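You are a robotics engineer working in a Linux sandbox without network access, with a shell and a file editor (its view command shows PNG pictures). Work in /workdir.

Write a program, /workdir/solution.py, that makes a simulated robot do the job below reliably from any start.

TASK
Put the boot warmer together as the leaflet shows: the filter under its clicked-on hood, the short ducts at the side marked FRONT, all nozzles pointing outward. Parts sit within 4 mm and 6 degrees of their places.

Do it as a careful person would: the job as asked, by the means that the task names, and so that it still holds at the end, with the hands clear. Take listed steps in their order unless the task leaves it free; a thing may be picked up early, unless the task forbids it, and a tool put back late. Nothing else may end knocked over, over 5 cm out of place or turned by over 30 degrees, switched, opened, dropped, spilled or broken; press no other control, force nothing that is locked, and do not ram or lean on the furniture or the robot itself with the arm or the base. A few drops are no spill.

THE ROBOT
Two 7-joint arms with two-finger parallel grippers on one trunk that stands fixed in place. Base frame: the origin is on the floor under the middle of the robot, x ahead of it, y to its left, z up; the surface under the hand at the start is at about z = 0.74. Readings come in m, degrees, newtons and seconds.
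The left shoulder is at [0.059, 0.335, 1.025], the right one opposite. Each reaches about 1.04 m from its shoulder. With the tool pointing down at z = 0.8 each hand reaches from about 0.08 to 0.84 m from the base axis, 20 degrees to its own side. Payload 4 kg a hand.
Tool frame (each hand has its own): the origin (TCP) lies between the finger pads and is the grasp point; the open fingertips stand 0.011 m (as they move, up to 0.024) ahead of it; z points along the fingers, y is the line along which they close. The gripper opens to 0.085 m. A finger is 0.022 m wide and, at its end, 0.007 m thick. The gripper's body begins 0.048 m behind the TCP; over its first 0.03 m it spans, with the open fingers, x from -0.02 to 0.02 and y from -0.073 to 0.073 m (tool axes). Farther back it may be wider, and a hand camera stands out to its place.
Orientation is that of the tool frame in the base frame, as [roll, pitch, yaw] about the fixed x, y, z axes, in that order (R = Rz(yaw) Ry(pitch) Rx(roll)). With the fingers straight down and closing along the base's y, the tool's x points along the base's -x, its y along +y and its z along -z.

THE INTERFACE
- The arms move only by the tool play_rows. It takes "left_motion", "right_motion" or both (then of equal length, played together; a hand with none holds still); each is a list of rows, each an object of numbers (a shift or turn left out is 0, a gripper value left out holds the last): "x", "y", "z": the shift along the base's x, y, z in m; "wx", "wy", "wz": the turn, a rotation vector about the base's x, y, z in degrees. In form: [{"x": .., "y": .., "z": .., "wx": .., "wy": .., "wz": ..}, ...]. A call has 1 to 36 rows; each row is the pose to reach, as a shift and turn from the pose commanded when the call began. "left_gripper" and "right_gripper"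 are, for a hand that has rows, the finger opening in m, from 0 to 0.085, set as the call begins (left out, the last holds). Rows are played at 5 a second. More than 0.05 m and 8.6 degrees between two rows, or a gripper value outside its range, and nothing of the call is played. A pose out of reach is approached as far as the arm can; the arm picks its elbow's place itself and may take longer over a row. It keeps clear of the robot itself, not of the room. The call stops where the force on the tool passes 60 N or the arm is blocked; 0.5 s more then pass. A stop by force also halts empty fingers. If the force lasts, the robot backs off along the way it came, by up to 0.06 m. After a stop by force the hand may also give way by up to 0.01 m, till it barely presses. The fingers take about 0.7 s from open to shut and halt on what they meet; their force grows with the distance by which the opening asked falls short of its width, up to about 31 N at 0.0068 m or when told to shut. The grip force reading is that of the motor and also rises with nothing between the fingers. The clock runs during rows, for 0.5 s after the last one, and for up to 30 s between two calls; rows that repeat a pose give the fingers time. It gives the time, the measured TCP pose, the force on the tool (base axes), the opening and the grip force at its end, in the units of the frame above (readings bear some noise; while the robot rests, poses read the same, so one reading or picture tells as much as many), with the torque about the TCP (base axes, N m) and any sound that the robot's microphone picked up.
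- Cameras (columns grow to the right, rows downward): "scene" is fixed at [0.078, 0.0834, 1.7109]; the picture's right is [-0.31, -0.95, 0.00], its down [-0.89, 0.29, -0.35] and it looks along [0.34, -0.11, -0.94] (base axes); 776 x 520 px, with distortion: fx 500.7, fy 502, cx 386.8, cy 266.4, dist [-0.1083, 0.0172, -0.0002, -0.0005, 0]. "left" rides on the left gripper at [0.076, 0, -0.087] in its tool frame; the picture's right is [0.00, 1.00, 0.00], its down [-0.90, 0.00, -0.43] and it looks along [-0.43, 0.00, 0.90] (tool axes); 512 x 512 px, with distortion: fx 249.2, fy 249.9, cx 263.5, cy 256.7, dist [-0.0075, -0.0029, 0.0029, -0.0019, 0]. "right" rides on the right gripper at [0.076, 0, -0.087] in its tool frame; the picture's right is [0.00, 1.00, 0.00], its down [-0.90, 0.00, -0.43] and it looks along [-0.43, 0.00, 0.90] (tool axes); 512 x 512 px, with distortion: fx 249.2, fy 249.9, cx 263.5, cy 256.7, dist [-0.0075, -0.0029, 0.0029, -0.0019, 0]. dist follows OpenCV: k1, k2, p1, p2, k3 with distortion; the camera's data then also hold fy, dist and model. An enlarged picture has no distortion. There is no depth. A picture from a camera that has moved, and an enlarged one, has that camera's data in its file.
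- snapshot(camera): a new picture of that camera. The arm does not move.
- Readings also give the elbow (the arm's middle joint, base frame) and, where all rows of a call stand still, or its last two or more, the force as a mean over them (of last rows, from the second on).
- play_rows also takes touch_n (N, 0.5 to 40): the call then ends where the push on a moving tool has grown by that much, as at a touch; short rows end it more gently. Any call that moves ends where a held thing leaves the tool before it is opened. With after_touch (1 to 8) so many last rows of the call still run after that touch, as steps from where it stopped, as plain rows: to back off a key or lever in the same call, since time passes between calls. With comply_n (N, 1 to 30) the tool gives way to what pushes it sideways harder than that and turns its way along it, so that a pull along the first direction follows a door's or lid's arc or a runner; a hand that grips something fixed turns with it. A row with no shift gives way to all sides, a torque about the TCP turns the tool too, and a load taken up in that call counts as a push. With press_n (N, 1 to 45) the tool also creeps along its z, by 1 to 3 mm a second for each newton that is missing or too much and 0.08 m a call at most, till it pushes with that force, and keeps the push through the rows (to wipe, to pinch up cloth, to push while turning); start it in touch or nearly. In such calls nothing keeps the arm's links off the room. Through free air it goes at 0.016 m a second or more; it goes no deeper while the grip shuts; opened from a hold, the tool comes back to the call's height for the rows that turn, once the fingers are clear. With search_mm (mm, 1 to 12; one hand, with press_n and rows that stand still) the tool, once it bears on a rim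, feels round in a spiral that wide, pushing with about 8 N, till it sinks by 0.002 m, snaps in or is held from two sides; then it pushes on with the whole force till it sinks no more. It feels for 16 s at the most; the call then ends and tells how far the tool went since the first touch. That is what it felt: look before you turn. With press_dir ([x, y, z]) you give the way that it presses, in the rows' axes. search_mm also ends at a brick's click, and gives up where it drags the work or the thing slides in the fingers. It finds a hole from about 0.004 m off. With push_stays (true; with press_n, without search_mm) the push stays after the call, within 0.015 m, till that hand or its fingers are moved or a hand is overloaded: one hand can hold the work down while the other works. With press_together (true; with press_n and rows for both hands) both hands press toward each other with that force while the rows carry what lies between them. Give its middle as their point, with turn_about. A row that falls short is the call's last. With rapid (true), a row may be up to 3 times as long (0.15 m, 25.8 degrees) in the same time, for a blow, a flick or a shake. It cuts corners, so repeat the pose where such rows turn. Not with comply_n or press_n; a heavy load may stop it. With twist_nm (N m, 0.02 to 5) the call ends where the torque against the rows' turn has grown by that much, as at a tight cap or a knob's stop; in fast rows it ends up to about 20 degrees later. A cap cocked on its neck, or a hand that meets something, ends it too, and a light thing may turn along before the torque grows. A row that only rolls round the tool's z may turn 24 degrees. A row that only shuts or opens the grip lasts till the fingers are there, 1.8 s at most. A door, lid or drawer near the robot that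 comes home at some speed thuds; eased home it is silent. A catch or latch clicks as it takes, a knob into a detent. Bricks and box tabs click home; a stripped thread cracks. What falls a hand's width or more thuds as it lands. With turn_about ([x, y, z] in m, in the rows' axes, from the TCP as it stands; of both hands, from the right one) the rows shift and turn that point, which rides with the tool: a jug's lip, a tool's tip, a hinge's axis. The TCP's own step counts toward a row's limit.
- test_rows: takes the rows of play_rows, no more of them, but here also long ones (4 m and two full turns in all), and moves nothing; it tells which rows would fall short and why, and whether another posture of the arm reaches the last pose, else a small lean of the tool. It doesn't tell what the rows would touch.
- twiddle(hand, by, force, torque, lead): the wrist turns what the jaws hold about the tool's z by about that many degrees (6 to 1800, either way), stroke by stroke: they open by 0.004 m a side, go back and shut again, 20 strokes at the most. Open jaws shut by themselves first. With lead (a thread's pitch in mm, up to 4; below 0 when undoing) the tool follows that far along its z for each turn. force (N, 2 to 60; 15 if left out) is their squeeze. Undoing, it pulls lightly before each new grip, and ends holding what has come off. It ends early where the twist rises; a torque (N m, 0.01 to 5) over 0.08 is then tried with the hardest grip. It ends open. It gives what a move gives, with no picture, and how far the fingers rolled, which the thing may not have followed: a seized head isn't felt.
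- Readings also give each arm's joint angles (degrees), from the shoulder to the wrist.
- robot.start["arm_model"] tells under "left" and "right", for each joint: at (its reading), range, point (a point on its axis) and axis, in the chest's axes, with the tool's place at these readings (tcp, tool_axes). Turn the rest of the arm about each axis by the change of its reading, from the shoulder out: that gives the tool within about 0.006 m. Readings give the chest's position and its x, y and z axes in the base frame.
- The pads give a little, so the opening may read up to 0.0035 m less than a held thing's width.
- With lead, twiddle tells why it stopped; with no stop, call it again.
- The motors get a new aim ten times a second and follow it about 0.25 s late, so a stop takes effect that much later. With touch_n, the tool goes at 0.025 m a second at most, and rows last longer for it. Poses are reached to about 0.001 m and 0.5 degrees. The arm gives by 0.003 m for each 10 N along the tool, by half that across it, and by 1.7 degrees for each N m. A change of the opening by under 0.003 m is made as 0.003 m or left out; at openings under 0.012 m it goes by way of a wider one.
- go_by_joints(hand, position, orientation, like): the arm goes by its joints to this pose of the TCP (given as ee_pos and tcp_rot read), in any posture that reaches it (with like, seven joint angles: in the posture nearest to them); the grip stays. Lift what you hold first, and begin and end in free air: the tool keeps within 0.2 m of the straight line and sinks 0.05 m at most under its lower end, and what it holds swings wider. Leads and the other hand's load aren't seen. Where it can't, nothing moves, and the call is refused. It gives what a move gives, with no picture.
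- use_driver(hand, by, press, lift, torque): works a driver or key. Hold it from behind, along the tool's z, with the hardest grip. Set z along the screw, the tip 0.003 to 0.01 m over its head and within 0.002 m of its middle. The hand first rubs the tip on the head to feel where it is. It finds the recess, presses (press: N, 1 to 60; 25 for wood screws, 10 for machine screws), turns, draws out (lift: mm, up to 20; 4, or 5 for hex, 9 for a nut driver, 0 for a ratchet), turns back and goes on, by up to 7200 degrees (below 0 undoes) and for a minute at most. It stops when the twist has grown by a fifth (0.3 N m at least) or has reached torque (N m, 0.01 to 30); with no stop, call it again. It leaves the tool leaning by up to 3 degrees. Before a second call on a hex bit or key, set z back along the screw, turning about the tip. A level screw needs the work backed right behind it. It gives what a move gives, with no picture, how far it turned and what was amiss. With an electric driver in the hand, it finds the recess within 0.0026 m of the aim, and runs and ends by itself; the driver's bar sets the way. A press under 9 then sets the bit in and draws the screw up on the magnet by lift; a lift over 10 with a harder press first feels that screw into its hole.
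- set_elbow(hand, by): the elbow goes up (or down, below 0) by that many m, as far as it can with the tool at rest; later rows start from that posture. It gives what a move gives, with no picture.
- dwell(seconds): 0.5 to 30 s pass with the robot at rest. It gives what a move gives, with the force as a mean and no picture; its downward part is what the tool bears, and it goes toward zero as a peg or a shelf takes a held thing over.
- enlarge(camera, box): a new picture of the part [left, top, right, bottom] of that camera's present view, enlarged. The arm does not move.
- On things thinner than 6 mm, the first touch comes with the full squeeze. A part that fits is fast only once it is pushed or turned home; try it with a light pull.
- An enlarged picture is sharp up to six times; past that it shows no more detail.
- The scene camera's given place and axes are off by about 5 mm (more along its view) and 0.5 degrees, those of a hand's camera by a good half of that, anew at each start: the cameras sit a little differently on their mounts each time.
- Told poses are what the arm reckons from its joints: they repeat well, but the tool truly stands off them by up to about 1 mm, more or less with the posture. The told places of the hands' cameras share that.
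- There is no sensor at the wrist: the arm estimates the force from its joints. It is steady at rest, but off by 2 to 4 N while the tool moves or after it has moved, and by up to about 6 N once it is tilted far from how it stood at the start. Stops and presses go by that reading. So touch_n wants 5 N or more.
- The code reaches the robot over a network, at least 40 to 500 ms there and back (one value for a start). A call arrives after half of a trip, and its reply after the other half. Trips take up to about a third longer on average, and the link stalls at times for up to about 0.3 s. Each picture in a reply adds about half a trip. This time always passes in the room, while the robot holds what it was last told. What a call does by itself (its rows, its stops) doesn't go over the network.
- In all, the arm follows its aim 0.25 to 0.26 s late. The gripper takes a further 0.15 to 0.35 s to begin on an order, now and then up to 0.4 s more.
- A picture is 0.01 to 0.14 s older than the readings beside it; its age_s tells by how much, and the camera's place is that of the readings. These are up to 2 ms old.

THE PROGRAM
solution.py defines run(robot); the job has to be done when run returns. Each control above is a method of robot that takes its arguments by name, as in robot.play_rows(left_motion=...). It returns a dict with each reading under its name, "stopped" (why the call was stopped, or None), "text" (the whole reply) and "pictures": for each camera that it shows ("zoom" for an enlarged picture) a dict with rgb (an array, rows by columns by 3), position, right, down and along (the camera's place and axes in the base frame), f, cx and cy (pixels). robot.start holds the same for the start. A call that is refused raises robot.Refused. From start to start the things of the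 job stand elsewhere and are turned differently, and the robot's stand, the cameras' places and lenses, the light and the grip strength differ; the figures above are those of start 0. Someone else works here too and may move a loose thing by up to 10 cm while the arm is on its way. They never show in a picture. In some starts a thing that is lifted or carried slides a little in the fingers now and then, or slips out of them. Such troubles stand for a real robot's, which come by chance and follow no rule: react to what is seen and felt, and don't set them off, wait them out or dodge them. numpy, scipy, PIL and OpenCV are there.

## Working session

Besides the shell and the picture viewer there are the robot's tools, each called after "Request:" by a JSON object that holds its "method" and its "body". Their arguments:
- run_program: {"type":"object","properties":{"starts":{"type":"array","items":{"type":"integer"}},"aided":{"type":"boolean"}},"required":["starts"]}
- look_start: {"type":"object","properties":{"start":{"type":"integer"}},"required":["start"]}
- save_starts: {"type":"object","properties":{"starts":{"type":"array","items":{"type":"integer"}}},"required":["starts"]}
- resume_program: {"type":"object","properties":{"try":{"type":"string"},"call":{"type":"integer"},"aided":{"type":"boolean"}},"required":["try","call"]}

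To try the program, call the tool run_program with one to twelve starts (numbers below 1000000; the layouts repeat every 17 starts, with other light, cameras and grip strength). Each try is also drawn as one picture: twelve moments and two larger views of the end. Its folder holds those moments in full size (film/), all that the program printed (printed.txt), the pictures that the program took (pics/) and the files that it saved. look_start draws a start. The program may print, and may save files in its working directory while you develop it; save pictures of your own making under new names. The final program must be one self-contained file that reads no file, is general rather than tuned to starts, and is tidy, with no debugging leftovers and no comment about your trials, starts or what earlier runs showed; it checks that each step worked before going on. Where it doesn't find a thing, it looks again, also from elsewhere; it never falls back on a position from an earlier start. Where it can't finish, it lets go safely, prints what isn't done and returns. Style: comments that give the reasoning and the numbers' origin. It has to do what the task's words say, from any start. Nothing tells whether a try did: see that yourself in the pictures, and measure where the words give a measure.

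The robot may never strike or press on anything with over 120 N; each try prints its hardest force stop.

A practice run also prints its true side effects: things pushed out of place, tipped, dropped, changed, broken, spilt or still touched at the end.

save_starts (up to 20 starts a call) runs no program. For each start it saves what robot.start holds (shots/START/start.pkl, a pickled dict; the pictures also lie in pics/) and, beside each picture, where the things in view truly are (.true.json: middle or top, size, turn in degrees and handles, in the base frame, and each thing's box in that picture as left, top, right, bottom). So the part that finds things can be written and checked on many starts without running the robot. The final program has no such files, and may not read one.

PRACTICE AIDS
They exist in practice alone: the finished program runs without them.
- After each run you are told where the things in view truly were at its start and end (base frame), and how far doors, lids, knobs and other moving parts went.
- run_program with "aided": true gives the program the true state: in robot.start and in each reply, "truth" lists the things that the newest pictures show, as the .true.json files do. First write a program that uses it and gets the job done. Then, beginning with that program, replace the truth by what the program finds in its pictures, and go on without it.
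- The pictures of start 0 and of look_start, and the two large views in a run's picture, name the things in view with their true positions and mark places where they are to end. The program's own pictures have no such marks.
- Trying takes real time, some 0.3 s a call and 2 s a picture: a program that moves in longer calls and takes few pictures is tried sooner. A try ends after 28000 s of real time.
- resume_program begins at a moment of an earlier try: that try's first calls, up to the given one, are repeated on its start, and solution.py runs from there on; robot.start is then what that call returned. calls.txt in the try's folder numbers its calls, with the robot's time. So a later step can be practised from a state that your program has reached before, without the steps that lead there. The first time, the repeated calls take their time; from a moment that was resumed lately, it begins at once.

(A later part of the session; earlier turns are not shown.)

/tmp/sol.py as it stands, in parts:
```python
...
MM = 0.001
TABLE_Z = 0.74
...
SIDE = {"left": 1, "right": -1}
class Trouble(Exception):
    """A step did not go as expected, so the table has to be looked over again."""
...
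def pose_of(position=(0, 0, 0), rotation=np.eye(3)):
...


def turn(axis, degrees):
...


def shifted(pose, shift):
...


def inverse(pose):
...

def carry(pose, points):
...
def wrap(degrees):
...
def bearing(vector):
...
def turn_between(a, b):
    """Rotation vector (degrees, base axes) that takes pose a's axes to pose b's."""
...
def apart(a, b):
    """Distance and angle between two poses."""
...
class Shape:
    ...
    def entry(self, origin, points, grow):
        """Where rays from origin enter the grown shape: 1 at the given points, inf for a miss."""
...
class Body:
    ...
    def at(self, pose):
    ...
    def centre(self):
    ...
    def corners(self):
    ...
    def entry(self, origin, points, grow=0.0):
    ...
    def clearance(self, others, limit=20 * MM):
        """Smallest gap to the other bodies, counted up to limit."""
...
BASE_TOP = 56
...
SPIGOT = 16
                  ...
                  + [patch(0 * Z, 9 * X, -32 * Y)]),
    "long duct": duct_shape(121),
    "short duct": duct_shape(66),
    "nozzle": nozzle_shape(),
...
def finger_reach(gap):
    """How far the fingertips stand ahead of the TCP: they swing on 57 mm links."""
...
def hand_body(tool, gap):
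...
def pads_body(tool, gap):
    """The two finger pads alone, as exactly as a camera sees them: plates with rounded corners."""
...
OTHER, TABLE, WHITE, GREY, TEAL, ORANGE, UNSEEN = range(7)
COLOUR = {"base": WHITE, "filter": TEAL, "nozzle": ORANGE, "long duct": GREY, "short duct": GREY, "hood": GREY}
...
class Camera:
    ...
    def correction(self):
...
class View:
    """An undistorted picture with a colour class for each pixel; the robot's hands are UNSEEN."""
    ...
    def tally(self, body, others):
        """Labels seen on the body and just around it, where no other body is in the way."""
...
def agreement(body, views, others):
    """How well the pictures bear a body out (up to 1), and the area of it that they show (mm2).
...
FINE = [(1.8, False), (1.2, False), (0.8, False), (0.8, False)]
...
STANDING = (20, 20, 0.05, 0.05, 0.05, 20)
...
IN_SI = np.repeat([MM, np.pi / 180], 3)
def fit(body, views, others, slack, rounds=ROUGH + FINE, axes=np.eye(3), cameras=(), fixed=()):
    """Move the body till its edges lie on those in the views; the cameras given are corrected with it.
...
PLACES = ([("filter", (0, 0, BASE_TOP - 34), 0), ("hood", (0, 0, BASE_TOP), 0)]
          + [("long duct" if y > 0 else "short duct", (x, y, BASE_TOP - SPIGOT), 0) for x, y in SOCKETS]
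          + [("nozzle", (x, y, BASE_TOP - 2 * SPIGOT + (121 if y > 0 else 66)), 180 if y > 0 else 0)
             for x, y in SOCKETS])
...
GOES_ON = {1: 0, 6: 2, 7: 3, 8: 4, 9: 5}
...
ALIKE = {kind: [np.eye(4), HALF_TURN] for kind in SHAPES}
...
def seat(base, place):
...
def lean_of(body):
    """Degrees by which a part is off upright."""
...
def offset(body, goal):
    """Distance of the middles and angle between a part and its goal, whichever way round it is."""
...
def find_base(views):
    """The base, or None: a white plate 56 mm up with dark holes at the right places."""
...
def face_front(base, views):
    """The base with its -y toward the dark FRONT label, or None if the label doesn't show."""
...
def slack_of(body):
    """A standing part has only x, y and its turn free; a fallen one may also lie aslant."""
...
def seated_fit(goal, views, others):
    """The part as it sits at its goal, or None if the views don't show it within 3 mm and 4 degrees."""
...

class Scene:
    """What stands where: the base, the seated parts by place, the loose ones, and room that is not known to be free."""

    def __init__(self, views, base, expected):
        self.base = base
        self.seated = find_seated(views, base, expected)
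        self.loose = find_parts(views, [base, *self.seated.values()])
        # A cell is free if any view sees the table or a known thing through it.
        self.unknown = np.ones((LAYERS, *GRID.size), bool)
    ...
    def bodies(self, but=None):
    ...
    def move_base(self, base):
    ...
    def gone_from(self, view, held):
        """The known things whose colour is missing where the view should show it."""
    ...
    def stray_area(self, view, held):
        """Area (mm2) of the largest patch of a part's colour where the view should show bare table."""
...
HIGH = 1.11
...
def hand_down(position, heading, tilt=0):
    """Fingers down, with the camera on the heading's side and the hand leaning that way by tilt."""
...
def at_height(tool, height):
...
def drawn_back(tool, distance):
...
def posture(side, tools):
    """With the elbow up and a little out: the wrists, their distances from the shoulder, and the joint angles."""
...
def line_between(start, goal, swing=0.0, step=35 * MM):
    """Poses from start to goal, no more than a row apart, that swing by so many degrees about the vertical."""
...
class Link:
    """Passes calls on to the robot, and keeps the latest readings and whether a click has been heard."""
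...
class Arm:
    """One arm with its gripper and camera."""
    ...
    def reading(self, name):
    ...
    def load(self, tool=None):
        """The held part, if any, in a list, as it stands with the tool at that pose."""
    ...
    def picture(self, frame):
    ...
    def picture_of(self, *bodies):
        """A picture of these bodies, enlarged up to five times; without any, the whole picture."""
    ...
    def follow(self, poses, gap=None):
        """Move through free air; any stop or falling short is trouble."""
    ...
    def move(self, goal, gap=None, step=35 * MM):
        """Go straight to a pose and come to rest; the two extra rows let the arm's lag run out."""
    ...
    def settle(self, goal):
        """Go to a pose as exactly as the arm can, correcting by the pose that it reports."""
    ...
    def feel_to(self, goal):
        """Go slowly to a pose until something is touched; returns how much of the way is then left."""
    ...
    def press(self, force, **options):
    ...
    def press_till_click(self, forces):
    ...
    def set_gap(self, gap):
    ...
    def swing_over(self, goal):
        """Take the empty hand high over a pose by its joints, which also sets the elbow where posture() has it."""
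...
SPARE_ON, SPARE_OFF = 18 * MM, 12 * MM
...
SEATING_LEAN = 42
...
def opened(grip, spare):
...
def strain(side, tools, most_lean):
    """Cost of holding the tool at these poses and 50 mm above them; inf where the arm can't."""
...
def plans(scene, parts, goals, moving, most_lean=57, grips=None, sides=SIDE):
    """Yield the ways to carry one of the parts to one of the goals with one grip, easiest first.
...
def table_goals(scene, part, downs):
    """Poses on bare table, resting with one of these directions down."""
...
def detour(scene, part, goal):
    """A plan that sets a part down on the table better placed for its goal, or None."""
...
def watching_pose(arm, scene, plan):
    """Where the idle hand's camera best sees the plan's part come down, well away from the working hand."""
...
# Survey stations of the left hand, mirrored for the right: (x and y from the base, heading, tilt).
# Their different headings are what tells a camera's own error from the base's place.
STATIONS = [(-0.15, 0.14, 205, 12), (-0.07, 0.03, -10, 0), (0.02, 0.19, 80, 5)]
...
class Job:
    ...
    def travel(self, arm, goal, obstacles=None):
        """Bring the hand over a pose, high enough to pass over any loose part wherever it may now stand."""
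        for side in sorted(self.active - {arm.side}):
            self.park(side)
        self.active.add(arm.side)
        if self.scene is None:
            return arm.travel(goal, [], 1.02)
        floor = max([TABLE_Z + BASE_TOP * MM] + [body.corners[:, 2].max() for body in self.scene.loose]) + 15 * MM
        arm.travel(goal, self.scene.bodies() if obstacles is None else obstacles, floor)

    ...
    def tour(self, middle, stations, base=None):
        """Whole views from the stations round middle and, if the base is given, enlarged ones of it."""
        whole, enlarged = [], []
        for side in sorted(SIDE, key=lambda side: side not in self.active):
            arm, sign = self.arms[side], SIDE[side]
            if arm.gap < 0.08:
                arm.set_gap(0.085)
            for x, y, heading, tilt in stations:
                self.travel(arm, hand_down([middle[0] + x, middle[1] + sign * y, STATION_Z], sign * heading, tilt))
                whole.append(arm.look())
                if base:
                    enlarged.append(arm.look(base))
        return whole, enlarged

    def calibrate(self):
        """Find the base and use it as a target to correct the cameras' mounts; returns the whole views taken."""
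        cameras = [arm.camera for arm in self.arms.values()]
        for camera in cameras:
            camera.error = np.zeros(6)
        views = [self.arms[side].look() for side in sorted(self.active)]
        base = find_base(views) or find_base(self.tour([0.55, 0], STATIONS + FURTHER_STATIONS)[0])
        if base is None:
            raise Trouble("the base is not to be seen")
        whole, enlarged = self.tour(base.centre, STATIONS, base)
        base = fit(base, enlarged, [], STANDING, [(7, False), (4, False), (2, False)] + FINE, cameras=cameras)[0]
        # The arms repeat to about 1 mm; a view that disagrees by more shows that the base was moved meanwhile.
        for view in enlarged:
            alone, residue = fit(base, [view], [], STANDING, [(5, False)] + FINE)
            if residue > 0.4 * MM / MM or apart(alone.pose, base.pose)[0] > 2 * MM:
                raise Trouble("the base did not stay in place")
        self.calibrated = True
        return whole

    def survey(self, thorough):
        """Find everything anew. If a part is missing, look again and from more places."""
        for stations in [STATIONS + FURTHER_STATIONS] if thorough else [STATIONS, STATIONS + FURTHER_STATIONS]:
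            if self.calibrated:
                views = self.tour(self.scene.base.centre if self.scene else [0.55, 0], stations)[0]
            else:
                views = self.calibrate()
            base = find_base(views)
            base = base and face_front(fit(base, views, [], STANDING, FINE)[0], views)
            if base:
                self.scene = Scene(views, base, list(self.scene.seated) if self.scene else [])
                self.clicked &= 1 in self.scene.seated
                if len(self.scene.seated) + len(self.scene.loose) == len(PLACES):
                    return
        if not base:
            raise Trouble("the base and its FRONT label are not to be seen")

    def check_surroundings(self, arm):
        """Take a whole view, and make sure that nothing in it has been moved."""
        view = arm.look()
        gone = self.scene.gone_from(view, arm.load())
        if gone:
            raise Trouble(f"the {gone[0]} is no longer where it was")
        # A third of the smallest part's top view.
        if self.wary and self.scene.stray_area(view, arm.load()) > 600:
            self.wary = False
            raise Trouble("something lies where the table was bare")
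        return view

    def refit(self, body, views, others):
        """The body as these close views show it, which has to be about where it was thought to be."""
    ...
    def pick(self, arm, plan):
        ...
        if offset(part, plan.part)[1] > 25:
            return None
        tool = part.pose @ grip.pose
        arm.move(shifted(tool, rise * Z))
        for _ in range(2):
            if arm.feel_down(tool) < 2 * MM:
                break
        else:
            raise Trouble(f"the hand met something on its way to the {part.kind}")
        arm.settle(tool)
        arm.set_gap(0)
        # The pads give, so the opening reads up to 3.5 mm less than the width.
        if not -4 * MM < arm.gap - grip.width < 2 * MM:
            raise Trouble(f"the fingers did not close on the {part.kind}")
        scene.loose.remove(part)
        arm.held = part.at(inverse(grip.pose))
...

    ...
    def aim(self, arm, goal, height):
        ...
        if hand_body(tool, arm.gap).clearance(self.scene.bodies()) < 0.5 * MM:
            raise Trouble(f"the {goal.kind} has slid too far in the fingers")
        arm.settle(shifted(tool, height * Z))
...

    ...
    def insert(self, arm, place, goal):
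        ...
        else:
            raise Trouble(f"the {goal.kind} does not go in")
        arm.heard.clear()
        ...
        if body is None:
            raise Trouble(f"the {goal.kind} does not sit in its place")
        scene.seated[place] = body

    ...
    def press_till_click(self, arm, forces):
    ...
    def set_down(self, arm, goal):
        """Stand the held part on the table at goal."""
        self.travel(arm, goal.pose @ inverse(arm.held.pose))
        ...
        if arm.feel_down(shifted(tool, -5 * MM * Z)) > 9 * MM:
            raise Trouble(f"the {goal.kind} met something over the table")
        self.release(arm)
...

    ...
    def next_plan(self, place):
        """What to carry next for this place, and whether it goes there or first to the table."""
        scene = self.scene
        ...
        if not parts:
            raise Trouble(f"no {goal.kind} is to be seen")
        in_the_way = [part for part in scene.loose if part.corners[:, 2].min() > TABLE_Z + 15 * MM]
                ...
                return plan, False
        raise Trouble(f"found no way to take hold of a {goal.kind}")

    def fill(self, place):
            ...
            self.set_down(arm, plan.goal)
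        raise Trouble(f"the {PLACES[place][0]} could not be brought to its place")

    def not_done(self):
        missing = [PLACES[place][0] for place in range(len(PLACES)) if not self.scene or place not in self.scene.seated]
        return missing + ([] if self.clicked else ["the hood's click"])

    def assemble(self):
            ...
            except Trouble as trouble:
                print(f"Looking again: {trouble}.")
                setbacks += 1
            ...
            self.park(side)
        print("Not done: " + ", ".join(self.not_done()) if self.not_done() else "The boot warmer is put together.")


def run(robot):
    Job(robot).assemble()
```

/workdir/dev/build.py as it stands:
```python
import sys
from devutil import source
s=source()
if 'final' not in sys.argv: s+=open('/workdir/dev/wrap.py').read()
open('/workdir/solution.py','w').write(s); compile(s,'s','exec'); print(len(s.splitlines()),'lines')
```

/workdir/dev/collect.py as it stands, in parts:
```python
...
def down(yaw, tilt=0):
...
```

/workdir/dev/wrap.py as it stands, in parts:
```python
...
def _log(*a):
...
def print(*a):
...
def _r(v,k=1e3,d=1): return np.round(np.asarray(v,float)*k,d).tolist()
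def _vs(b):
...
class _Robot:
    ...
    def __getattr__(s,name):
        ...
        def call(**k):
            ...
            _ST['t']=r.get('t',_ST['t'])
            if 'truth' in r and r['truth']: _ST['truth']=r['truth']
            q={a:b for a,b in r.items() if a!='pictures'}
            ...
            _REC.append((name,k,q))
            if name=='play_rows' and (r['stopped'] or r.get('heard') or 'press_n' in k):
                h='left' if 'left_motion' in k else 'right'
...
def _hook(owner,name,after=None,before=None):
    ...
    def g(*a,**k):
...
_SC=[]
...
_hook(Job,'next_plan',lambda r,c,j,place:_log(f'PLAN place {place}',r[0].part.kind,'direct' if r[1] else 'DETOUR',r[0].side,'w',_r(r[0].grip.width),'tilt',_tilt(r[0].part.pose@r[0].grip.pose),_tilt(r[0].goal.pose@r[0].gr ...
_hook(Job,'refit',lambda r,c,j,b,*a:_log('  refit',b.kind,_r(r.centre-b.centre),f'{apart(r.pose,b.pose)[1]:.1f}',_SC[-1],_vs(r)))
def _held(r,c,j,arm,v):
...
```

```bash
cd /workdir/dev && cat > src/f_job.py <<'E'
# ---------------------------------------------------------------- the job

# Survey stations of the left hand, mirrored for the right: (x and y from the base, heading, tilt).
# Their different headings are what tells a camera's own error from the base's place.
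STATIONS = [(-0.15, 0.14, 205, 12), (-0.07, 0.03, -10, 0), (0.02, 0.19, 80, 5)]
FURTHER_STATIONS = [(0.12, 0.25, 150, 25), (-0.08, 0.33, 210, 10), (-0.25, 0.25, 100, -5), (-0.2, 0.02, 215, 0)]
# How far each part has to sink from its first possible touch.
SINKS = {"filter": 34 * MM, "hood": 16 * MM, "long duct": SPIGOT * MM, "short duct": SPIGOT * MM, "nozzle": SPIGOT * MM}
# A held part is measured this far over its first touch, which leaves room for it to have slid down.
HOVER = 28 * MM
HOOD = 1  # its number among the places


class Job:
    def __init__(self, robot):
        self.link = Link(robot)
        self.arms = {side: Arm(self.link, side) for side in SIDE}
        self.scene = None
        self.calibrated = False
        self.plan = None  # the carry that is under way
        self.refuge = None  # where on the table its part can be put if that fails
        self.wary = True  # whether an unexplained patch of colour calls for a new survey

    # ---- getting about and looking

    def other(self, arm):
        return next(other for other in self.arms.values() if other is not arm)

    def look(self, arm, *bodies):
        return View(arm.picture_of(*bodies), arm.camera, [hand_body(each.tool, each.gap) for each in self.arms.values()])

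    def park(self, arm):
        """Beside the robot, out of the other arm's way."""
        pose = hand_down([0.4, 0.6 * SIDE[arm.side], HIGH], 0)
        if apart(arm.tool, pose)[0] > 10 * MM:
            arm.swing_over(pose)

    def travel(self, arm, goal):
        """Bring the hand over a pose, high enough to pass over any loose part wherever it may now stand."""
        floor = max([TABLE_Z + BASE_TOP * MM] + [body.corners[:, 2].max() for body in self.scene.loose]) + 15 * MM
        if not arm.held:
            arm.swing_over(goal)
        arm.travel(goal, self.scene.bodies(), floor)

    def tour(self, middle, stations, base=None):
        """Whole views from the stations round middle and, if the base is given, enlarged ones of it."""
        whole, enlarged = [], []
        for arm in sorted(self.arms.values(), key=lambda arm: abs(arm.tool[1, 3] - middle[1])):
            sign = SIDE[arm.side]
            self.park(self.other(arm))
            for x, y, heading, tilt in stations:
                arm.swing_over(hand_down([middle[0] + x, middle[1] + sign * y, HIGH], sign * heading, tilt))
                if arm.gap < 0.08:
                    arm.set_gap(0.085)
                whole.append(self.look(arm))
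                if base:
                    enlarged.append(self.look(arm, base))
        return whole, enlarged

    def calibrate(self):
        """Correct the cameras' mounts by the base and by their own finger pads; returns the whole views taken."""
        cameras = [arm.camera for arm in self.arms.values()]
        for camera in cameras:
            camera.error = np.zeros(6)
        views = [self.look(arm) for arm in self.arms.values()]
        base = find_base(views) or find_base(self.tour([0.55, 0], STATIONS + FURTHER_STATIONS)[0])
        if base is None:
            raise Trouble("the base is not to be seen")
        pads = []
        for arm in self.arms.values():
            arm.set_gap(0.03)
            body = pads_body(arm.tool, arm.gap)
            pads.append((View(arm.picture_of(body), arm.camera, []), body))
        whole, enlarged = self.tour(base.centre, STATIONS, base)
        rounds = [(7, False), (4, False), (2, False)] + FINE
        base = fit(base, enlarged, [], STANDING, rounds, cameras=cameras, fixed=pads)[0]
        # The arms' own errors come to 2 mm at this range; a view that is off by more shows that the base was moved.
        for view in enlarged:
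            alone, residue = fit(base, [view], [], STANDING, rounds)
            if residue > 0.4 or apart(alone.pose, base.pose)[0] > 3.5 * MM:
                raise Trouble("the base did not stay in place")
        self.calibrated = True
        return whole

    def survey(self, thorough):
        """Find everything anew. If a part is missing, look again and from more places."""
        for stations in [STATIONS + FURTHER_STATIONS] if thorough else [STATIONS, STATIONS + FURTHER_STATIONS]:
            if self.calibrated:
                views = self.tour(self.scene.base.centre if self.scene else [0.55, 0], stations)[0]
            else:
                views = self.calibrate()
            base = find_base(views)
            base = base and face_front(fit(base, views, [], STANDING, FINE)[0], views)
            if base:
                self.scene = Scene(views, base, list(self.scene.seated) if self.scene else [])
                if len(self.scene.seated) + len(self.scene.loose) == len(PLACES):
                    return
        if not base:
            raise Trouble("the base and its FRONT label are not to be seen")

    def check_surroundings(self, arm):
        """Take a whole view, and make sure that nothing in it has been moved."""
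        view = self.look(arm)
        gone = self.scene.gone_from(view, arm.load())
        if gone:
            raise Trouble(f"the {gone[0]} is no longer where it was")
        # A third of the smallest part's top view.
        if self.wary and self.scene.stray_area(view, arm.load()) > 600:
            self.wary = False
            raise Trouble("something lies where the table was bare")
        return view

    def side_view(self, arm, body):
        """The other hand's view of a body. Its arm's error is taken out by fitting the base in the same picture."""
        scene = self.scene
        view = self.look(self.other(arm), body, scene.base)
        others = scene.bodies(but=scene.base) + [body]
        seen = fit(scene.base, [view], others, (3, 3, 3, 0.3, 0.3, 0.5), [(4, False), (2.5, False)] + FINE)[0]
        view.told = scene.base.pose @ inverse(seen.pose) @ view.told
        return view

    # ---- picking up

    def pick(self, arm, plan):
        """Take the plan's part; returns False if the close look calls for a new plan."""
        scene, part, grip = self.scene, plan.part, plan.grip
        others = scene.bodies(but=part)
        # The last look is from 12 mm short of the part, so that little time is left for it to be moved.
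        back = finger_reach(grip.width) - carry(inverse(grip.pose), part.shape.corners)[:, 2].min() + 12 * MM
        near = drawn_back(part.pose @ grip.pose, back)
        self.travel(arm, drawn_back(part.pose @ grip.pose, max(back, 70 * MM)))
        self.check_surroundings(arm)
        arm.move(near, opened(grip, SPARE_ON))
        view = self.look(arm, part)
        part = right_way_up(refit(part, [view], others), view, others)
        scene.loose[scene.loose.index(plan.part)] = part
        if offset(part, plan.part)[1] > 25:
            return False
        tool = part.pose @ grip.pose
        arm.settle(drawn_back(tool, back))
        # The force reading wavers as the arm moves, so one early stop is no proof of a touch.
        if arm.feel_to(tool) > 2 * MM and arm.feel_to(tool) > 2 * MM:
            arm.move(drawn_back(tool, back))
            raise Trouble(f"the hand met something on its way to the {part.kind}")
        arm.settle(tool)
        arm.set_gap(0)
        # The pads give, so the opening reads up to 3.5 mm less than the width.
        if not -4 * MM < arm.gap - grip.width < 2 * MM:
            self.release(arm)
            raise Trouble(f"the fingers did not close on the {part.kind}")
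        scene.loose.remove(part)
        arm.held = part.at(inverse(grip.pose))
        arm.follow(line_between(arm.tool, shifted(tool, 30 * MM * Z), step=10 * MM))
        return True

    # ---- putting in place

    def find_held(self, arm, view):
        """Measure how the part sits in the fingers, where it may have slid and tipped between the pads.

        The hand's own view says little about depth, so the other hand looks on from the side.
        """
        tool, known, others = arm.tool, arm.load()[0], self.scene.bodies()
        views, best = [view, self.side_view(arm, known)], (0, None)
        for tip, x, z in itertools.product((0, 12, -12, 25, -25), (0, 6.5, -6.5), (0, 8)):
            guess = known.at(tool @ pose_of([x * MM, 0, z * MM], turn(Y, tip)) @ arm.held.pose)
            body = fit(guess, views, others, (8, 1, 8, 0.7, 8, 0.7), [(4, False), (3, False)] + FINE, tool[:3, :3])[0]
            best = max(best, (agreement(body, views, others)[0], body), key=lambda entry: entry[0])
            if best[0] > 0.82:
                break
        if best[0] < 0.6:
            raise Trouble(f"cannot see how the {known.kind} sits in the fingers")
        distance, angle = offset(best[1], known)
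        # Its place across is then taken from the own view alone, whose errors it shares with the seat's.
        body = best[1] if distance > 2 * MM or angle > 2 else known
        body = fit(body, [view], others, (1.5, 1.5, 0.05, 0.5, 0.5, 0.5), FINE)[0]
        arm.held = known.at(inverse(tool) @ body.pose)

    def seat_goal(self, place, like):
        """The place's goal as last measured, the same way round as like."""
        goal = seat(self.scene.base, place)
        if goal.kind == "nozzle":
            # A duct has some play in its socket, and the nozzle goes where the duct really is.
            duct = self.scene.seated[GOES_ON[place]]
            goal = goal.at(duct.pose @ inverse(seat(self.scene.base, GOES_ON[place]).pose) @ goal.pose)
        ways = [goal.at(goal.pose @ same) for same in ALIKE[goal.kind]]
        return min(ways, key=lambda way: apart(way.pose, like.pose)[1])

    def measure_seat(self, arm, place, views):
        scene = self.scene
        scene.move_base(refit(scene.base, views, scene.bodies(but=scene.base) + arm.load()))
        if PLACES[place][0] == "nozzle":
            under = GOES_ON[place]
            others = scene.bodies(but=scene.seated[under]) + arm.load()
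            scene.seated[under] = fit(seat(scene.base, under), views, others, (1, 1, 0.05, 0.05, 0.05, 1), FINE)[0]

    def line_up(self, arm, goal, height, place=None):
        """Hold the part at that height over its goal; returns the tool pose that would put it there.

        The arm's error changes with its pose, so part and seat are measured again after any large correction.
        """
        for _ in range(4):
            whole, close = self.check_surroundings(arm), self.look(arm, goal, *arm.load())
            if place is not None:
                self.measure_seat(arm, place, [whole, close])
                goal = self.seat_goal(place, goal)
            self.find_held(arm, close)
            tool = goal.pose @ inverse(arm.held.pose)
            if hand_body(tool, arm.gap).clearance(self.scene.bodies()) < 0.5 * MM:
                raise Trouble(f"the {goal.kind} has slid too far in the fingers")
            distance, angle = apart(arm.tool, shifted(tool, height * Z))
            arm.settle(shifted(tool, height * Z))
            if distance < 15 * MM and angle < 3:
                break
        return tool

    def release(self, arm):
        arm.held = None
        arm.set_gap(min(arm.gap + SPARE_OFF, 0.085))
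        arm.move(drawn_back(arm.tool, 70 * MM), step=15 * MM)

    def insert(self, arm, place, goal):
        scene, sink = self.scene, SINKS[goal.kind]
        self.travel(arm, shifted(goal.pose @ inverse(arm.held.pose), (sink + HOVER) * Z))
        for attempt in range(4):
            tool = self.line_up(arm, goal, sink + HOVER, place)
            # The arm yields, so it has to aim some 6 mm too deep for the seat to be felt.
            high = arm.feel_to(shifted(tool, -6 * MM * Z)) - 6 * MM
            if high > sink - 4 * MM and attempt:
                # Feeling round is for the rim only: on a part that is in, it drags the base along.
                arm.press(10, search_mm=3)
            elif 2.5 * MM < high <= sink - 4 * MM:
                arm.press(12)
            if arm.tool[2, 3] - tool[2, 3] < 2.5 * MM:
                break
            arm.move(at_height(arm.tool, tool[2, 3] + sink + HOVER))
        else:
            raise Trouble(f"the {goal.kind} does not go in")
        if place == HOOD:
            self.link.clicked = False
            # Beyond some 30 N the hood slides in the fingers.
            arm.press_till_click((12, 20, 27))
        self.release(arm)
        goal = seat(scene.base, place)
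        others = [body for body in scene.bodies() if not (place == HOOD and body.kind == "filter")]
        body = seated_fit(goal, [self.look(arm, goal), self.side_view(arm, goal)], others)
        if body is None:
            raise Trouble(f"the {goal.kind} does not sit in its place")
        scene.seated[place] = body

    def click_hood(self):
        """Push the hood home with the shut fingertips, which can push harder than a grip."""
        scene = self.scene
        top = seat(scene.base, HOOD).corners[:, 2].max()
        others = scene.bodies(but=scene.seated[HOOD])
        tools = [hand_down([*scene.base.centre[:2], top + finger_reach(0)], heading) for heading in range(0, 360, 15)]
        tools = [tool for tool in tools if hand_body(tool, 0).clearance(others) > 4 * MM]
        for side, tool in sorted(itertools.product(SIDE, tools), key=lambda choice: strain(*choice, 10))[:1]:
            arm = self.arms[side]
            self.park(self.other(arm))
            self.travel(arm, shifted(tool, HOVER * Z))
            self.check_surroundings(arm)
            arm.set_gap(0)
            arm.settle(shifted(tool, HOVER * Z))
            if arm.feel_to(shifted(tool, -6 * MM * Z)) < 12 * MM:
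                arm.press_till_click((20, 32, 45))
            arm.move(shifted(tool, 70 * MM * Z))

    def set_down(self, arm, goal):
        """Stand the held part on the table at goal."""
        self.travel(arm, shifted(goal.pose @ inverse(arm.held.pose), HOVER * Z))
        tool = self.line_up(arm, goal, HOVER)
        if arm.feel_to(shifted(tool, -6 * MM * Z)) > 10 * MM:
            raise Trouble(f"the {goal.kind} met something over the table")
        self.release(arm)
        self.scene.loose.append(refit(goal, [self.look(arm, goal)], self.scene.bodies()))

    def let_go(self, arm):
        """After trouble: put what the hand holds on table that is seen to be bare, by feel."""
        self.park(self.other(arm))
        choices = plans(self.scene, arm.load(), table_goals(self.scene, self.refuge, [-Z]), self.refuge,
                        grips=[self.plan.grip], sides=[arm.side])
        for goal in itertools.chain([self.refuge], (plan.goal for plan in itertools.islice(choices, 0, 30, 5))):
            # What has been moved may be the base with everything on it, so the way leads over that height.
            arm.travel(goal.pose @ inverse(arm.held.pose), self.scene.bodies(), 0.99)
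            labels = self.look(arm).tally(goal, self.scene.bodies() + arm.load()).sum(0)
            if labels[TABLE] >= 0.85 * labels.sum():
                break
        tool = goal.pose @ inverse(arm.held.pose)
        arm.move(shifted(tool, 130 * MM * Z))
        arm.feel_to(shifted(tool, -15 * MM * Z))
        self.release(arm)

    # ---- the order of work

    def next_plan(self, place):
        """What to carry next for this place, and whether it goes there or first to the table."""
        scene = self.scene
        goal = seat(scene.base, place)
        parts = [part for part in scene.loose if part.kind == goal.kind]
        if not parts:
            raise Trouble(f"no {goal.kind} is to be seen")
        in_the_way = [part for part in scene.loose if part.corners[:, 2].min() > TABLE_Z + 15 * MM]
        plan = None if in_the_way else next(plans(scene, parts, [goal], None, SEATING_LEAN), None)
        if plan:
            return plan, True
        neighbours = sorted((part for part in scene.loose if part not in parts),
                            key=lambda part: min(np.linalg.norm(part.centre - body.centre) for body in parts + [goal]))
        for part in in_the_way + parts + neighbours[:3]:
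            plan = detour(scene, part, goal if part in parts else None)
            if plan:
                return plan, False
        raise Trouble(f"found no way to take hold of a {goal.kind}")

    def fill(self, place):
        for _ in range(8):
            self.plan, direct = self.next_plan(place)
            self.refuge = self.plan.part if direct else self.plan.goal
            arm = self.arms[self.plan.side]
            self.other(arm).swing_over(watching_pose(self.other(arm), self.scene, self.plan))
            if not self.pick(arm, self.plan):
                continue
            if direct:
                return self.insert(arm, place, self.plan.goal)
            self.set_down(arm, self.plan.goal)
        raise Trouble(f"the {PLACES[place][0]} could not be brought to its place")

    def secure_hood(self):
        """A hood that doesn't click even under the fingertips sits askew, and is put on anew."""
        for _ in range(2):
            if not self.link.clicked:
                self.click_hood()
            if not self.link.clicked:
                self.scene.loose.append(self.scene.seated.pop(HOOD))
                self.fill(HOOD)

    def not_done(self):
        missing = [PLACES[place][0] for place in range(len(PLACES)) if not self.scene or place not in self.scene.seated]
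        return missing + ([] if self.link.clicked else ["the hood's click"])

    def assemble(self):
        setbacks = 0  # troubles in a row with no part seated in between
        for _ in range(30):
            try:
                for arm in self.arms.values():
                    if arm.held:
                        self.let_go(arm)
                if setbacks > 6:
                    break
                self.survey(thorough=setbacks > 2)
                if not self.not_done():
                    break
                for place in range(len(PLACES)):
                    if place not in self.scene.seated:
                        self.fill(place)
                        setbacks, self.wary = 0, True
                    if place == HOOD:
                        self.secure_hood()
            except Trouble as trouble:
                print(f"Looking again: {trouble}.")
                setbacks += 1
        for arm in self.arms.values():
            self.park(arm)
        print("Not done: " + ", ".join(self.not_done()) if self.not_done() else "The boot warmer is put together.")


def run(robot):
    Job(robot).assemble()
E
python3 - <<'E'
p='/workdir/dev/src/c_scene.py'; s=open(p).read()
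s=s.replace('''class Scene:''','''def refit(body, views, others):
    """The body as these close views show it, which has to be about where it was thought to be.

    Edges alone are the surer guide from nearby; colour reaches farther, but a glossy side can mirror the table.
    """
    fits = [fit(body, views, others, slack_of(body), rounds + FINE)[0]
            for rounds in ([(3, False), (2.5, False)], [(6, False), (3, False)], [(6, True), (3, True), (2.5, False)])]
    score, fitted = max(((agreement(fitted, views, others)[0], fitted) for fitted in fits), key=lambda entry: entry[0])
    distance, angle = offset(fitted, body)
    if score < 0.55 or distance > 12 * MM or angle > 20:
        raise Trouble(f"the {body.kind} is not as it was thought to be")
    return fitted


def right_way_up(part, view, others):
    """From afar a duct or the hood looks much the same turned over; a close view tells which it is."""
    if COLOUR[part.kind] != GREY:
        return part
    middle = pose_of(part.shape.centre)
    over = part.at(part.pose @ middle @ pose_of(rotation=turn(X, 180)) @ inverse(middle))
    over = fit(over, [view], others, slack_of(part), [(3, True), (2.5, False)] + FINE)[0]
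    return max((part, over), key=lambda body: agreement(body, [view], others)[0])


class Scene:''')
open(p,'w').write(s)
p='/workdir/dev/wrap.py'; s=open(p).read()
a=s.index("_hook(Job,'refit'"); b=s.index("def run(robot):")
s=s[:a]+'''def _clr(*a): _SC.clear()
_hook(globals(),'refit',lambda r,c,b,*a:_log('  refit',b.kind,_r(r.centre-b.centre),f'{apart(r.pose,b.pose)[1]:.1f}',_SC[-3:],_vs(r)),_clr)
def _held(r,c,j,arm,v):
    _log('  held',_r(arm.held.centre-c.centre),'turn',_r(turn_between(c.pose,arm.held.pose),1),'n',len(_SC),_SC[0],max(_SC),'two',_ST['off'],_vs(arm.load()[0]))
def _held0(j,arm,v): _SC.clear(); return arm.held
_hook(globals(),'offset',lambda r,c,a,b:_ST.__setitem__('off',(_r(a.centre-b.centre),round(float(r[1]),1))))
_hook(Job,'find_held',_held,_held0)
_hook(Arm,'feel_to',lambda r,c,arm,g:_log('  feel',_r(r),'F',arm.reading('contact_force')))
_hook(Arm,'set_gap',lambda r,c,arm,g:g==0 and _log('  gap',_r(arm.gap)))
def _sw(r,c,arm,g):
    j=np.array(arm.reading('joint angles')); m=posture(arm.side,arm.tool)[2]
    if abs(j-m).max()>25: _log('  swing',arm.side,j.round(),m.round())
_hook(Arm,'swing_over',_sw)
_hook(Scene,'stray_area',lambda r,c,*a:_log('  stray',int(r)) if r>150 else None)
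def _seated(r,c,g,views,o):
    if len(views)<=2: _log('  seated?',g.kind,_SC[-1],_ST['off'],r is not None and _vs(r))
    else: _ST.setdefault('ss',[]).append(_SC[-1] if r else -_SC[-1])
_hook(globals(),'seated_fit',_seated)
_hook(Scene,'__init__',lambda r,c,s,views,b,e:_log('SCENE',len(views),'views; base',_r(b.centre),f'{bearing(b.pose[:3,0]):.1f}','seated',sorted(s.seated),_ST['ss'][-10:],'loose',' '.join(f"{p.kind[:2]}{_r(p.centre,d=0)}{int(lean_of(p))}/{float(agreement(p,views,s.bodies(but=p))[0]):.2f}".replace('.0,',',').replace('.0]',']').replace(' ','') for p in s.loose)))
_hook(Job,'calibrate',lambda r,c,j:_log('CAL',[_r(a.camera.error/IN_SI,1,2) for a in j.arms.values()]))
_hook(globals(),'right_way_up',lambda r,c,p,*a:COLOUR[p.kind]==GREY and _SC[-1]>_SC[-2]-.1 and _log('  way up',_SC[-2:]))
def _look(r,c,arm,*b):
    j=_ST.get('job'); sc=j and j.scene
    _ST.setdefault('views',{})[_ST['pic']]=dict(side=arm.side,tool=arm.tool,gap=arm.gap,hands=[(a.tool,a.gap) for a in j.arms.values()],error=arm.camera.error.copy(),table=arm.camera.table,held=arm.held and (arm.held.kind,arm.held.pose),loads=[(x.kind,x.pose) for a in j.arms.values() for x in a.load()],bodies=sc and [(x.kind,x.pose) for x in sc.bodies()],seated=sc and list(sc.seated),call=len(_REC))
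_hook(Arm,'picture_of',_look)
'''+s[b:]
s=s.replace("if name=='play_rows' and (r['stopped'] or r.get('heard') or 'press_n' in k):","if name!='play_rows' and (r.get('heard') or r['stopped']): _log('  ',name,r['stopped'],r.get('heard'))\n            if name=='play_rows' and ((r['stopped'] and 'as much as was asked' not in r['stopped']) or r.get('heard') or 'press_n' in k):")
s=s.replace("if 'truth' in r and r['truth']: _ST['truth']=r['truth']","if r.get('truth'): _ST['truth']=r['truth']+[t for t in _ST['truth'] or [] if not any(u['name']==t['name'] and np.linalg.norm(np.subtract(u['centre'],t['centre']))<.03 for u in r['truth'])][:15]")
open(p,'w').write(s)
E
python3 build.py && python3 -m pyflakes /tmp/sol.py 2>&1 | head; OMP_NUM_THREADS=1 python3 t7.py 102 107 111 113
```

```text
1664 lines
python3.13: No module named pyflakes
102 0 10 spots 6 stray [0, 17, 21, 0, 43, 27] []
    fi:lw14t0/0c1.4 ho:lw25t0/0c1.5 lo:rw33t0/0c0.8 lo:lw45t0/0c1.0 sh:lw33t0/0c0.8 sh:lw33t10/10c0.7 no:rw33t0/0c0.8 no:lw33t0/0c1.4 no:lw33t0/0c1.2 no:lw33t0/0c1.4 t 8 7
107 0 10 spots 6 stray [3, 0, 3, 0, 2, 3] []
    fi:lw14t0/0c1.4 ho:lw71t0/0c2.4 lo:lw45t-10/-10c1.1 lo:lw33t30/30c0.8 sh:lw33t0/0c0.8 [sh:rw33t40/40c0.8] sh:lw33t0/0c0.8 no:lw33t30/30c0.7 no:lw33t0/0c0.8 no:rw33t-10/-10c1.0 no:rw33t-10/-10c1.0 t 9 10
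111 0 10 spots 6 stray [0, 2, 0, 0, 5, 0] []
    fi:lw14t0/0c1.4 ho:lw25t0/0c1.5 lo:lw33t10/10c0.8 lo:lw33t-20/-20c0.8 sh:lw33t0/0c0.8 sh:rw45t-40/-40c1.7 no:lw33t20/20c0.7 no:lw33t0/0c0.8 no:rw33t0/0c1.2 no:rw33t-10/-10c1.0 t 7 3
113 0 10 spots 6 stray [2, 75, 3, 0, 2, 3] []
    fi:lw14t0/0c1.4 ho:rw71t0/0c2.3 lo:lw33t10/10c0.8 lo:rw33t-20/-20c1.5 sh:lw33t0/0c0.8 sh:rw45t-40/-40c1.7 no:lw33t20/20c0.7 no:lw33t0/0c0.8 no:rw33t0/0c1.2 no:rw33t-10/-10c1.0 t 7 4
```

Request:
{"method": "run_program", "body": {"starts": [17,19,22,26], "aided": true}}

```text
start 17: the program ran to its end; ended at 805 s after 391 calls; force stops 0; side effects: none; picture: runs/011_start17/film.png
truly, at the start (base frame, m): boot warmer base middle [0.524, 0.057, 0.768], turned -173.0 degrees; long air duct middle [0.55, 0.181, 0.8], turned -88.0 degrees; orange nozzle middle [0.441, 0.187, 0.784], turned -84.0 degrees; long air duct middle [0.518, -0.12, 0.8], turned -124.0 degrees; orange nozzle middle [0.456, -0.111, 0.784], turned -176.0 degrees; short air duct middle [0.56, 0.283, 0.773], turned -102.0 degrees; orange nozzle middle [0.34, 0.197, 0.784], turned -67.0 degrees; short air duct middle [0.61, -0.128, 0.773], turned -94.0 degrees; orange nozzle middle [0.402, -0.194, 0.784], turned -104.0 degrees; charcoal filter middle [0.354, 0.127, 0.765], turned -59.0 degrees; filter hood middle [0.365, -0.034, 0.75], turned -158.0 degrees; silver stud middle [0.359, -0.335, 0.762], turned -90.0 degrees; red heel stud middle [0.359, -0.38, 0.765], turned -90.0 degrees; short stud block middle [0.359, -0.38, 0.749], turned -90.0 degrees; yellow toe cleat middle [0.359, -0.425, 0.762], turned -90.0 degrees
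truly, at the end (base frame, m): boot warmer base middle [0.524, 0.057, 0.768], turned -173.0 degrees; long air duct middle [0.593, 0.022, 0.84], turned 7.0 degrees; orange nozzle middle [0.454, 0.103, 0.874], turned -174.0 degrees; long air duct middle [0.465, 0.008, 0.84], turned 7.0 degrees; orange nozzle middle [0.582, 0.118, 0.874], turned -174.0 degrees; short air duct middle [0.455, 0.091, 0.813], turned -173.0 degrees; orange nozzle middle [0.594, 0.01, 0.929], turned 7.0 degrees; short air duct middle [0.583, 0.106, 0.813], turned -173.0 degrees; orange nozzle middle [0.467, -0.004, 0.929], turned 7.0 degrees; charcoal filter middle [0.524, 0.057, 0.787], turned -173.0 degrees; filter hood middle [0.524, 0.057, 0.807], turned -173.0 degrees; silver stud middle [0.359, -0.543, 0.762], turned -90.0 degrees; long stud block middle [0.359, -0.61, 0.749], turned -90.0 degrees; yellow toe cleat middle [0.359, -0.425, 0.762], turned -90.0 degrees; red heel stud middle [0.359, -0.38, 0.765], turned -90.0 degrees; black riser middle [0.429, -0.82, 0.761], turned -86.0 degrees
804 The boot warmer is put together.

start 19: the program ran to its end; ended at 685 s after 398 calls; force stops 0; side effects: none; picture: runs/011_start19/film.png
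truly, at the start (base frame, m): boot warmer base middle [0.528, 0.06, 0.768], turned -99.0 degrees; long air duct middle [0.617, 0.21, 0.8], turned -116.0 degrees; orange nozzle middle [0.532, 0.23, 0.784], turned -99.0 degrees; long air duct middle [0.628, -0.099, 0.8], turned -110.0 degrees; orange nozzle middle [0.475, -0.092, 0.784], turned -86.0 degrees; short air duct middle [0.599, 0.31, 0.773], turned -116.0 degrees; orange nozzle middle [0.443, 0.238, 0.784], turned -78.0 degrees; short air duct middle [0.535, -0.157, 0.773], turned -53.0 degrees; orange nozzle middle [0.441, -0.228, 0.784], turned 110.0 degrees; charcoal filter middle [0.392, 0.115, 0.765], turned 131.0 degrees; filter hood middle [0.379, 0.005, 0.75], turned 18.0 degrees; silver stud middle [0.359, -0.335, 0.762], turned -90.0 degrees; red heel stud middle [0.359, -0.38, 0.765], turned -90.0 degrees; boot warmer leaflet middle [0.787, 0.105, 0.873], turned -95.0 degrees; short stud block middle [0.359, -0.38, 0.749], turned -90.0 degrees
truly, at the end (base frame, m): boot warmer base middle [0.528, 0.06, 0.768], turned -99.0 degrees; long air duct middle [0.579, 0.117, 0.84], turned -98.0 degrees; orange nozzle middle [0.466, 0.005, 0.874], turned -99.0 degrees; long air duct middle [0.56, -0.009, 0.84], turned -98.0 degrees; orange nozzle middle [0.572, -0.011, 0.929], turned 82.0 degrees; short air duct middle [0.497, 0.13, 0.813], turned -99.0 degrees; orange nozzle middle [0.591, 0.116, 0.929], turned 82.0 degrees; short air duct middle [0.478, 0.003, 0.813], turned -99.0 degrees; orange nozzle middle [0.485, 0.132, 0.874], turned -99.0 degrees; charcoal filter middle [0.529, 0.06, 0.787], turned -99.0 degrees; filter hood middle [0.528, 0.06, 0.807], turned 81.0 degrees; silver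 stud middle [0.359, -0.542, 0.762], turned -90.0 degrees; long stud block middle [0.359, -0.61, 0.749], turned -90.0 degrees; yellow toe cleat middle [0.359, -0.425, 0.762], turned -90.0 degrees; red heel stud middle [0.359, -0.38, 0.765], turned -90.0 degrees; black riser middle [0.429, -0.82, 0.761], turned -86.0 degrees
685 The boot warmer is put together.

start 22: the program ran to its end; ended at 1564 s after 643 calls; force stops 0; side effects: none; picture: runs/011_start22/film.png
truly, at the start (base frame, m): boot warmer base middle [0.64, 0.091, 0.768], turned -44.0 degrees; long air duct middle [0.595, 0.26, 0.8], turned -25.0 degrees; orange nozzle middle [0.404, 0.039, 0.784], turned -55.0 degrees; long air duct middle [0.806, -0.019, 0.8], turned -89.0 degrees; orange nozzle middle [0.648, -0.146, 0.784], turned -34.0 degrees; short air duct middle [0.421, 0.189, 0.773], turned -66.0 degrees; orange nozzle middle [0.344, 0.138, 0.784], turned -15.0 degrees; short air duct middle [0.87, -0.094, 0.773], turned 141.0 degrees; orange nozzle middle [0.743, -0.194, 0.784], turned -36.0 degrees; charcoal filter middle [0.496, -0.062, 0.765], turned 98.0 degrees; filter hood middle [0.55, -0.137, 0.75], turned -4.0 degrees
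truly, at the end (base frame, m): boot warmer base middle [0.64, 0.091, 0.768], turned -44.0 degrees; long air duct middle [0.715, 0.076, 0.84], turned -44.0 degrees; orange nozzle middle [0.723, 0.085, 0.929], turned 136.0 degrees; long air duct middle [0.624, 0.165, 0.84], turned -44.0 degrees; orange nozzle middle [0.648, -0.146, 0.784], turned -34.0 degrees; short air duct middle [0.657, 0.016, 0.813], turned 136.0 degrees; orange nozzle middle [0.344, 0.138, 0.784], turned -15.0 degrees; short air duct middle [0.565, 0.105, 0.813], turned 136.0 degrees; orange nozzle middle [0.743, -0.194, 0.784], turned -36.0 degrees; charcoal filter middle [0.64, 0.091, 0.787], turned -44.0 degrees; filter hood middle [0.64, 0.091, 0.807], turned -45.0 degrees
576 Looking again: the base is no longer where it was.
672 Looking again: the base is no longer where it was.
765 Looking again: the base is no longer where it was.
959 Looking again: the base is no longer where it was.
1155 Looking again: the base is no longer where it was.
1351 Looking again: the base is no longer where it was.
1546 Looking again: the base is no longer where it was.
1564 Not done: nozzle, nozzle, nozzle

start 26: the program ran to its end; ended at 1977 s after 805 calls; force stops 0; side effects: none; picture: runs/011_start26/film.png
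truly, at the start (base frame, m): boot warmer base middle [0.633, 0.077, 0.768], turned -60.0 degrees; long air duct middle [0.572, 0.269, 0.8], turned -49.0 degrees; orange nozzle middle [0.399, 0.065, 0.784], turned -50.0 degrees; long air duct middle [0.732, -0.048, 0.8], turned -117.0 degrees; orange nozzle middle [0.634, -0.175, 0.784], turned -37.0 degrees; short air duct middle [0.489, 0.231, 0.773], turned -43.0 degrees; orange nozzle middle [0.422, 0.185, 0.784], turned -91.0 degrees; short air duct middle [0.868, -0.099, 0.773], turned -7.0 degrees; orange nozzle middle [0.77, -0.208, 0.784], turned -39.0 degrees; charcoal filter middle [0.467, 0.002, 0.765], turned 16.0 degrees; filter hood middle [0.511, -0.051, 0.75], turned -63.0 degrees; silver stud middle [0.774, -0.337, 0.762], turned -45.0 degrees; red heel stud middle [0.805, -0.368, 0.765], turned -45.0 degrees; boot warmer leaflet middle [0.865, 0.217, 0.873], turned -43.0 degrees; short stud block middle [0.805, -0.368, 0.749], turned -45.0 degrees
truly, at the end (base frame, m): boot warmer base middle [0.633, 0.077, 0.768], turned -60.0 degrees; long air duct middle [0.702, 0.043, 0.84], turned -60.0 degrees; orange nozzle middle [0.646, 0.159, 0.929], turned 121.0 degrees; long air duct middle [0.636, 0.153, 0.84], turned -60.0 degrees; orange nozzle middle [0.655, -0.172, 0.784], turned -38.0 degrees; short air duct middle [0.629, 0.001, 0.813], turned -60.0 degrees; orange nozzle middle [0.711, 0.049, 0.929], turned 120.0 degrees; short air duct middle [0.564, 0.111, 0.813], turned 121.0 degrees; orange nozzle middle [0.77, -0.208, 0.784], turned -39.0 degrees; charcoal filter middle [0.633, 0.077, 0.787], turned 120.0 degrees; filter hood middle [0.633, 0.077, 0.807], turned 120.0 degrees
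362 Looking again: cannot see how the short duct sits in the fingers.
751 Looking again: the short duct is no longer where it was.
875 Looking again: the short duct is no longer where it was.
1000 Looking again: the short duct is no longer where it was.
1236 Looking again: the short duct is no longer where it was.
1470 Looking again: the short duct is no longer where it was.
1703 Looking again: the short duct is no longer where it was.
1941 Looking again: the short duct is no longer where it was.
1977 Not done: nozzle, nozzle
```

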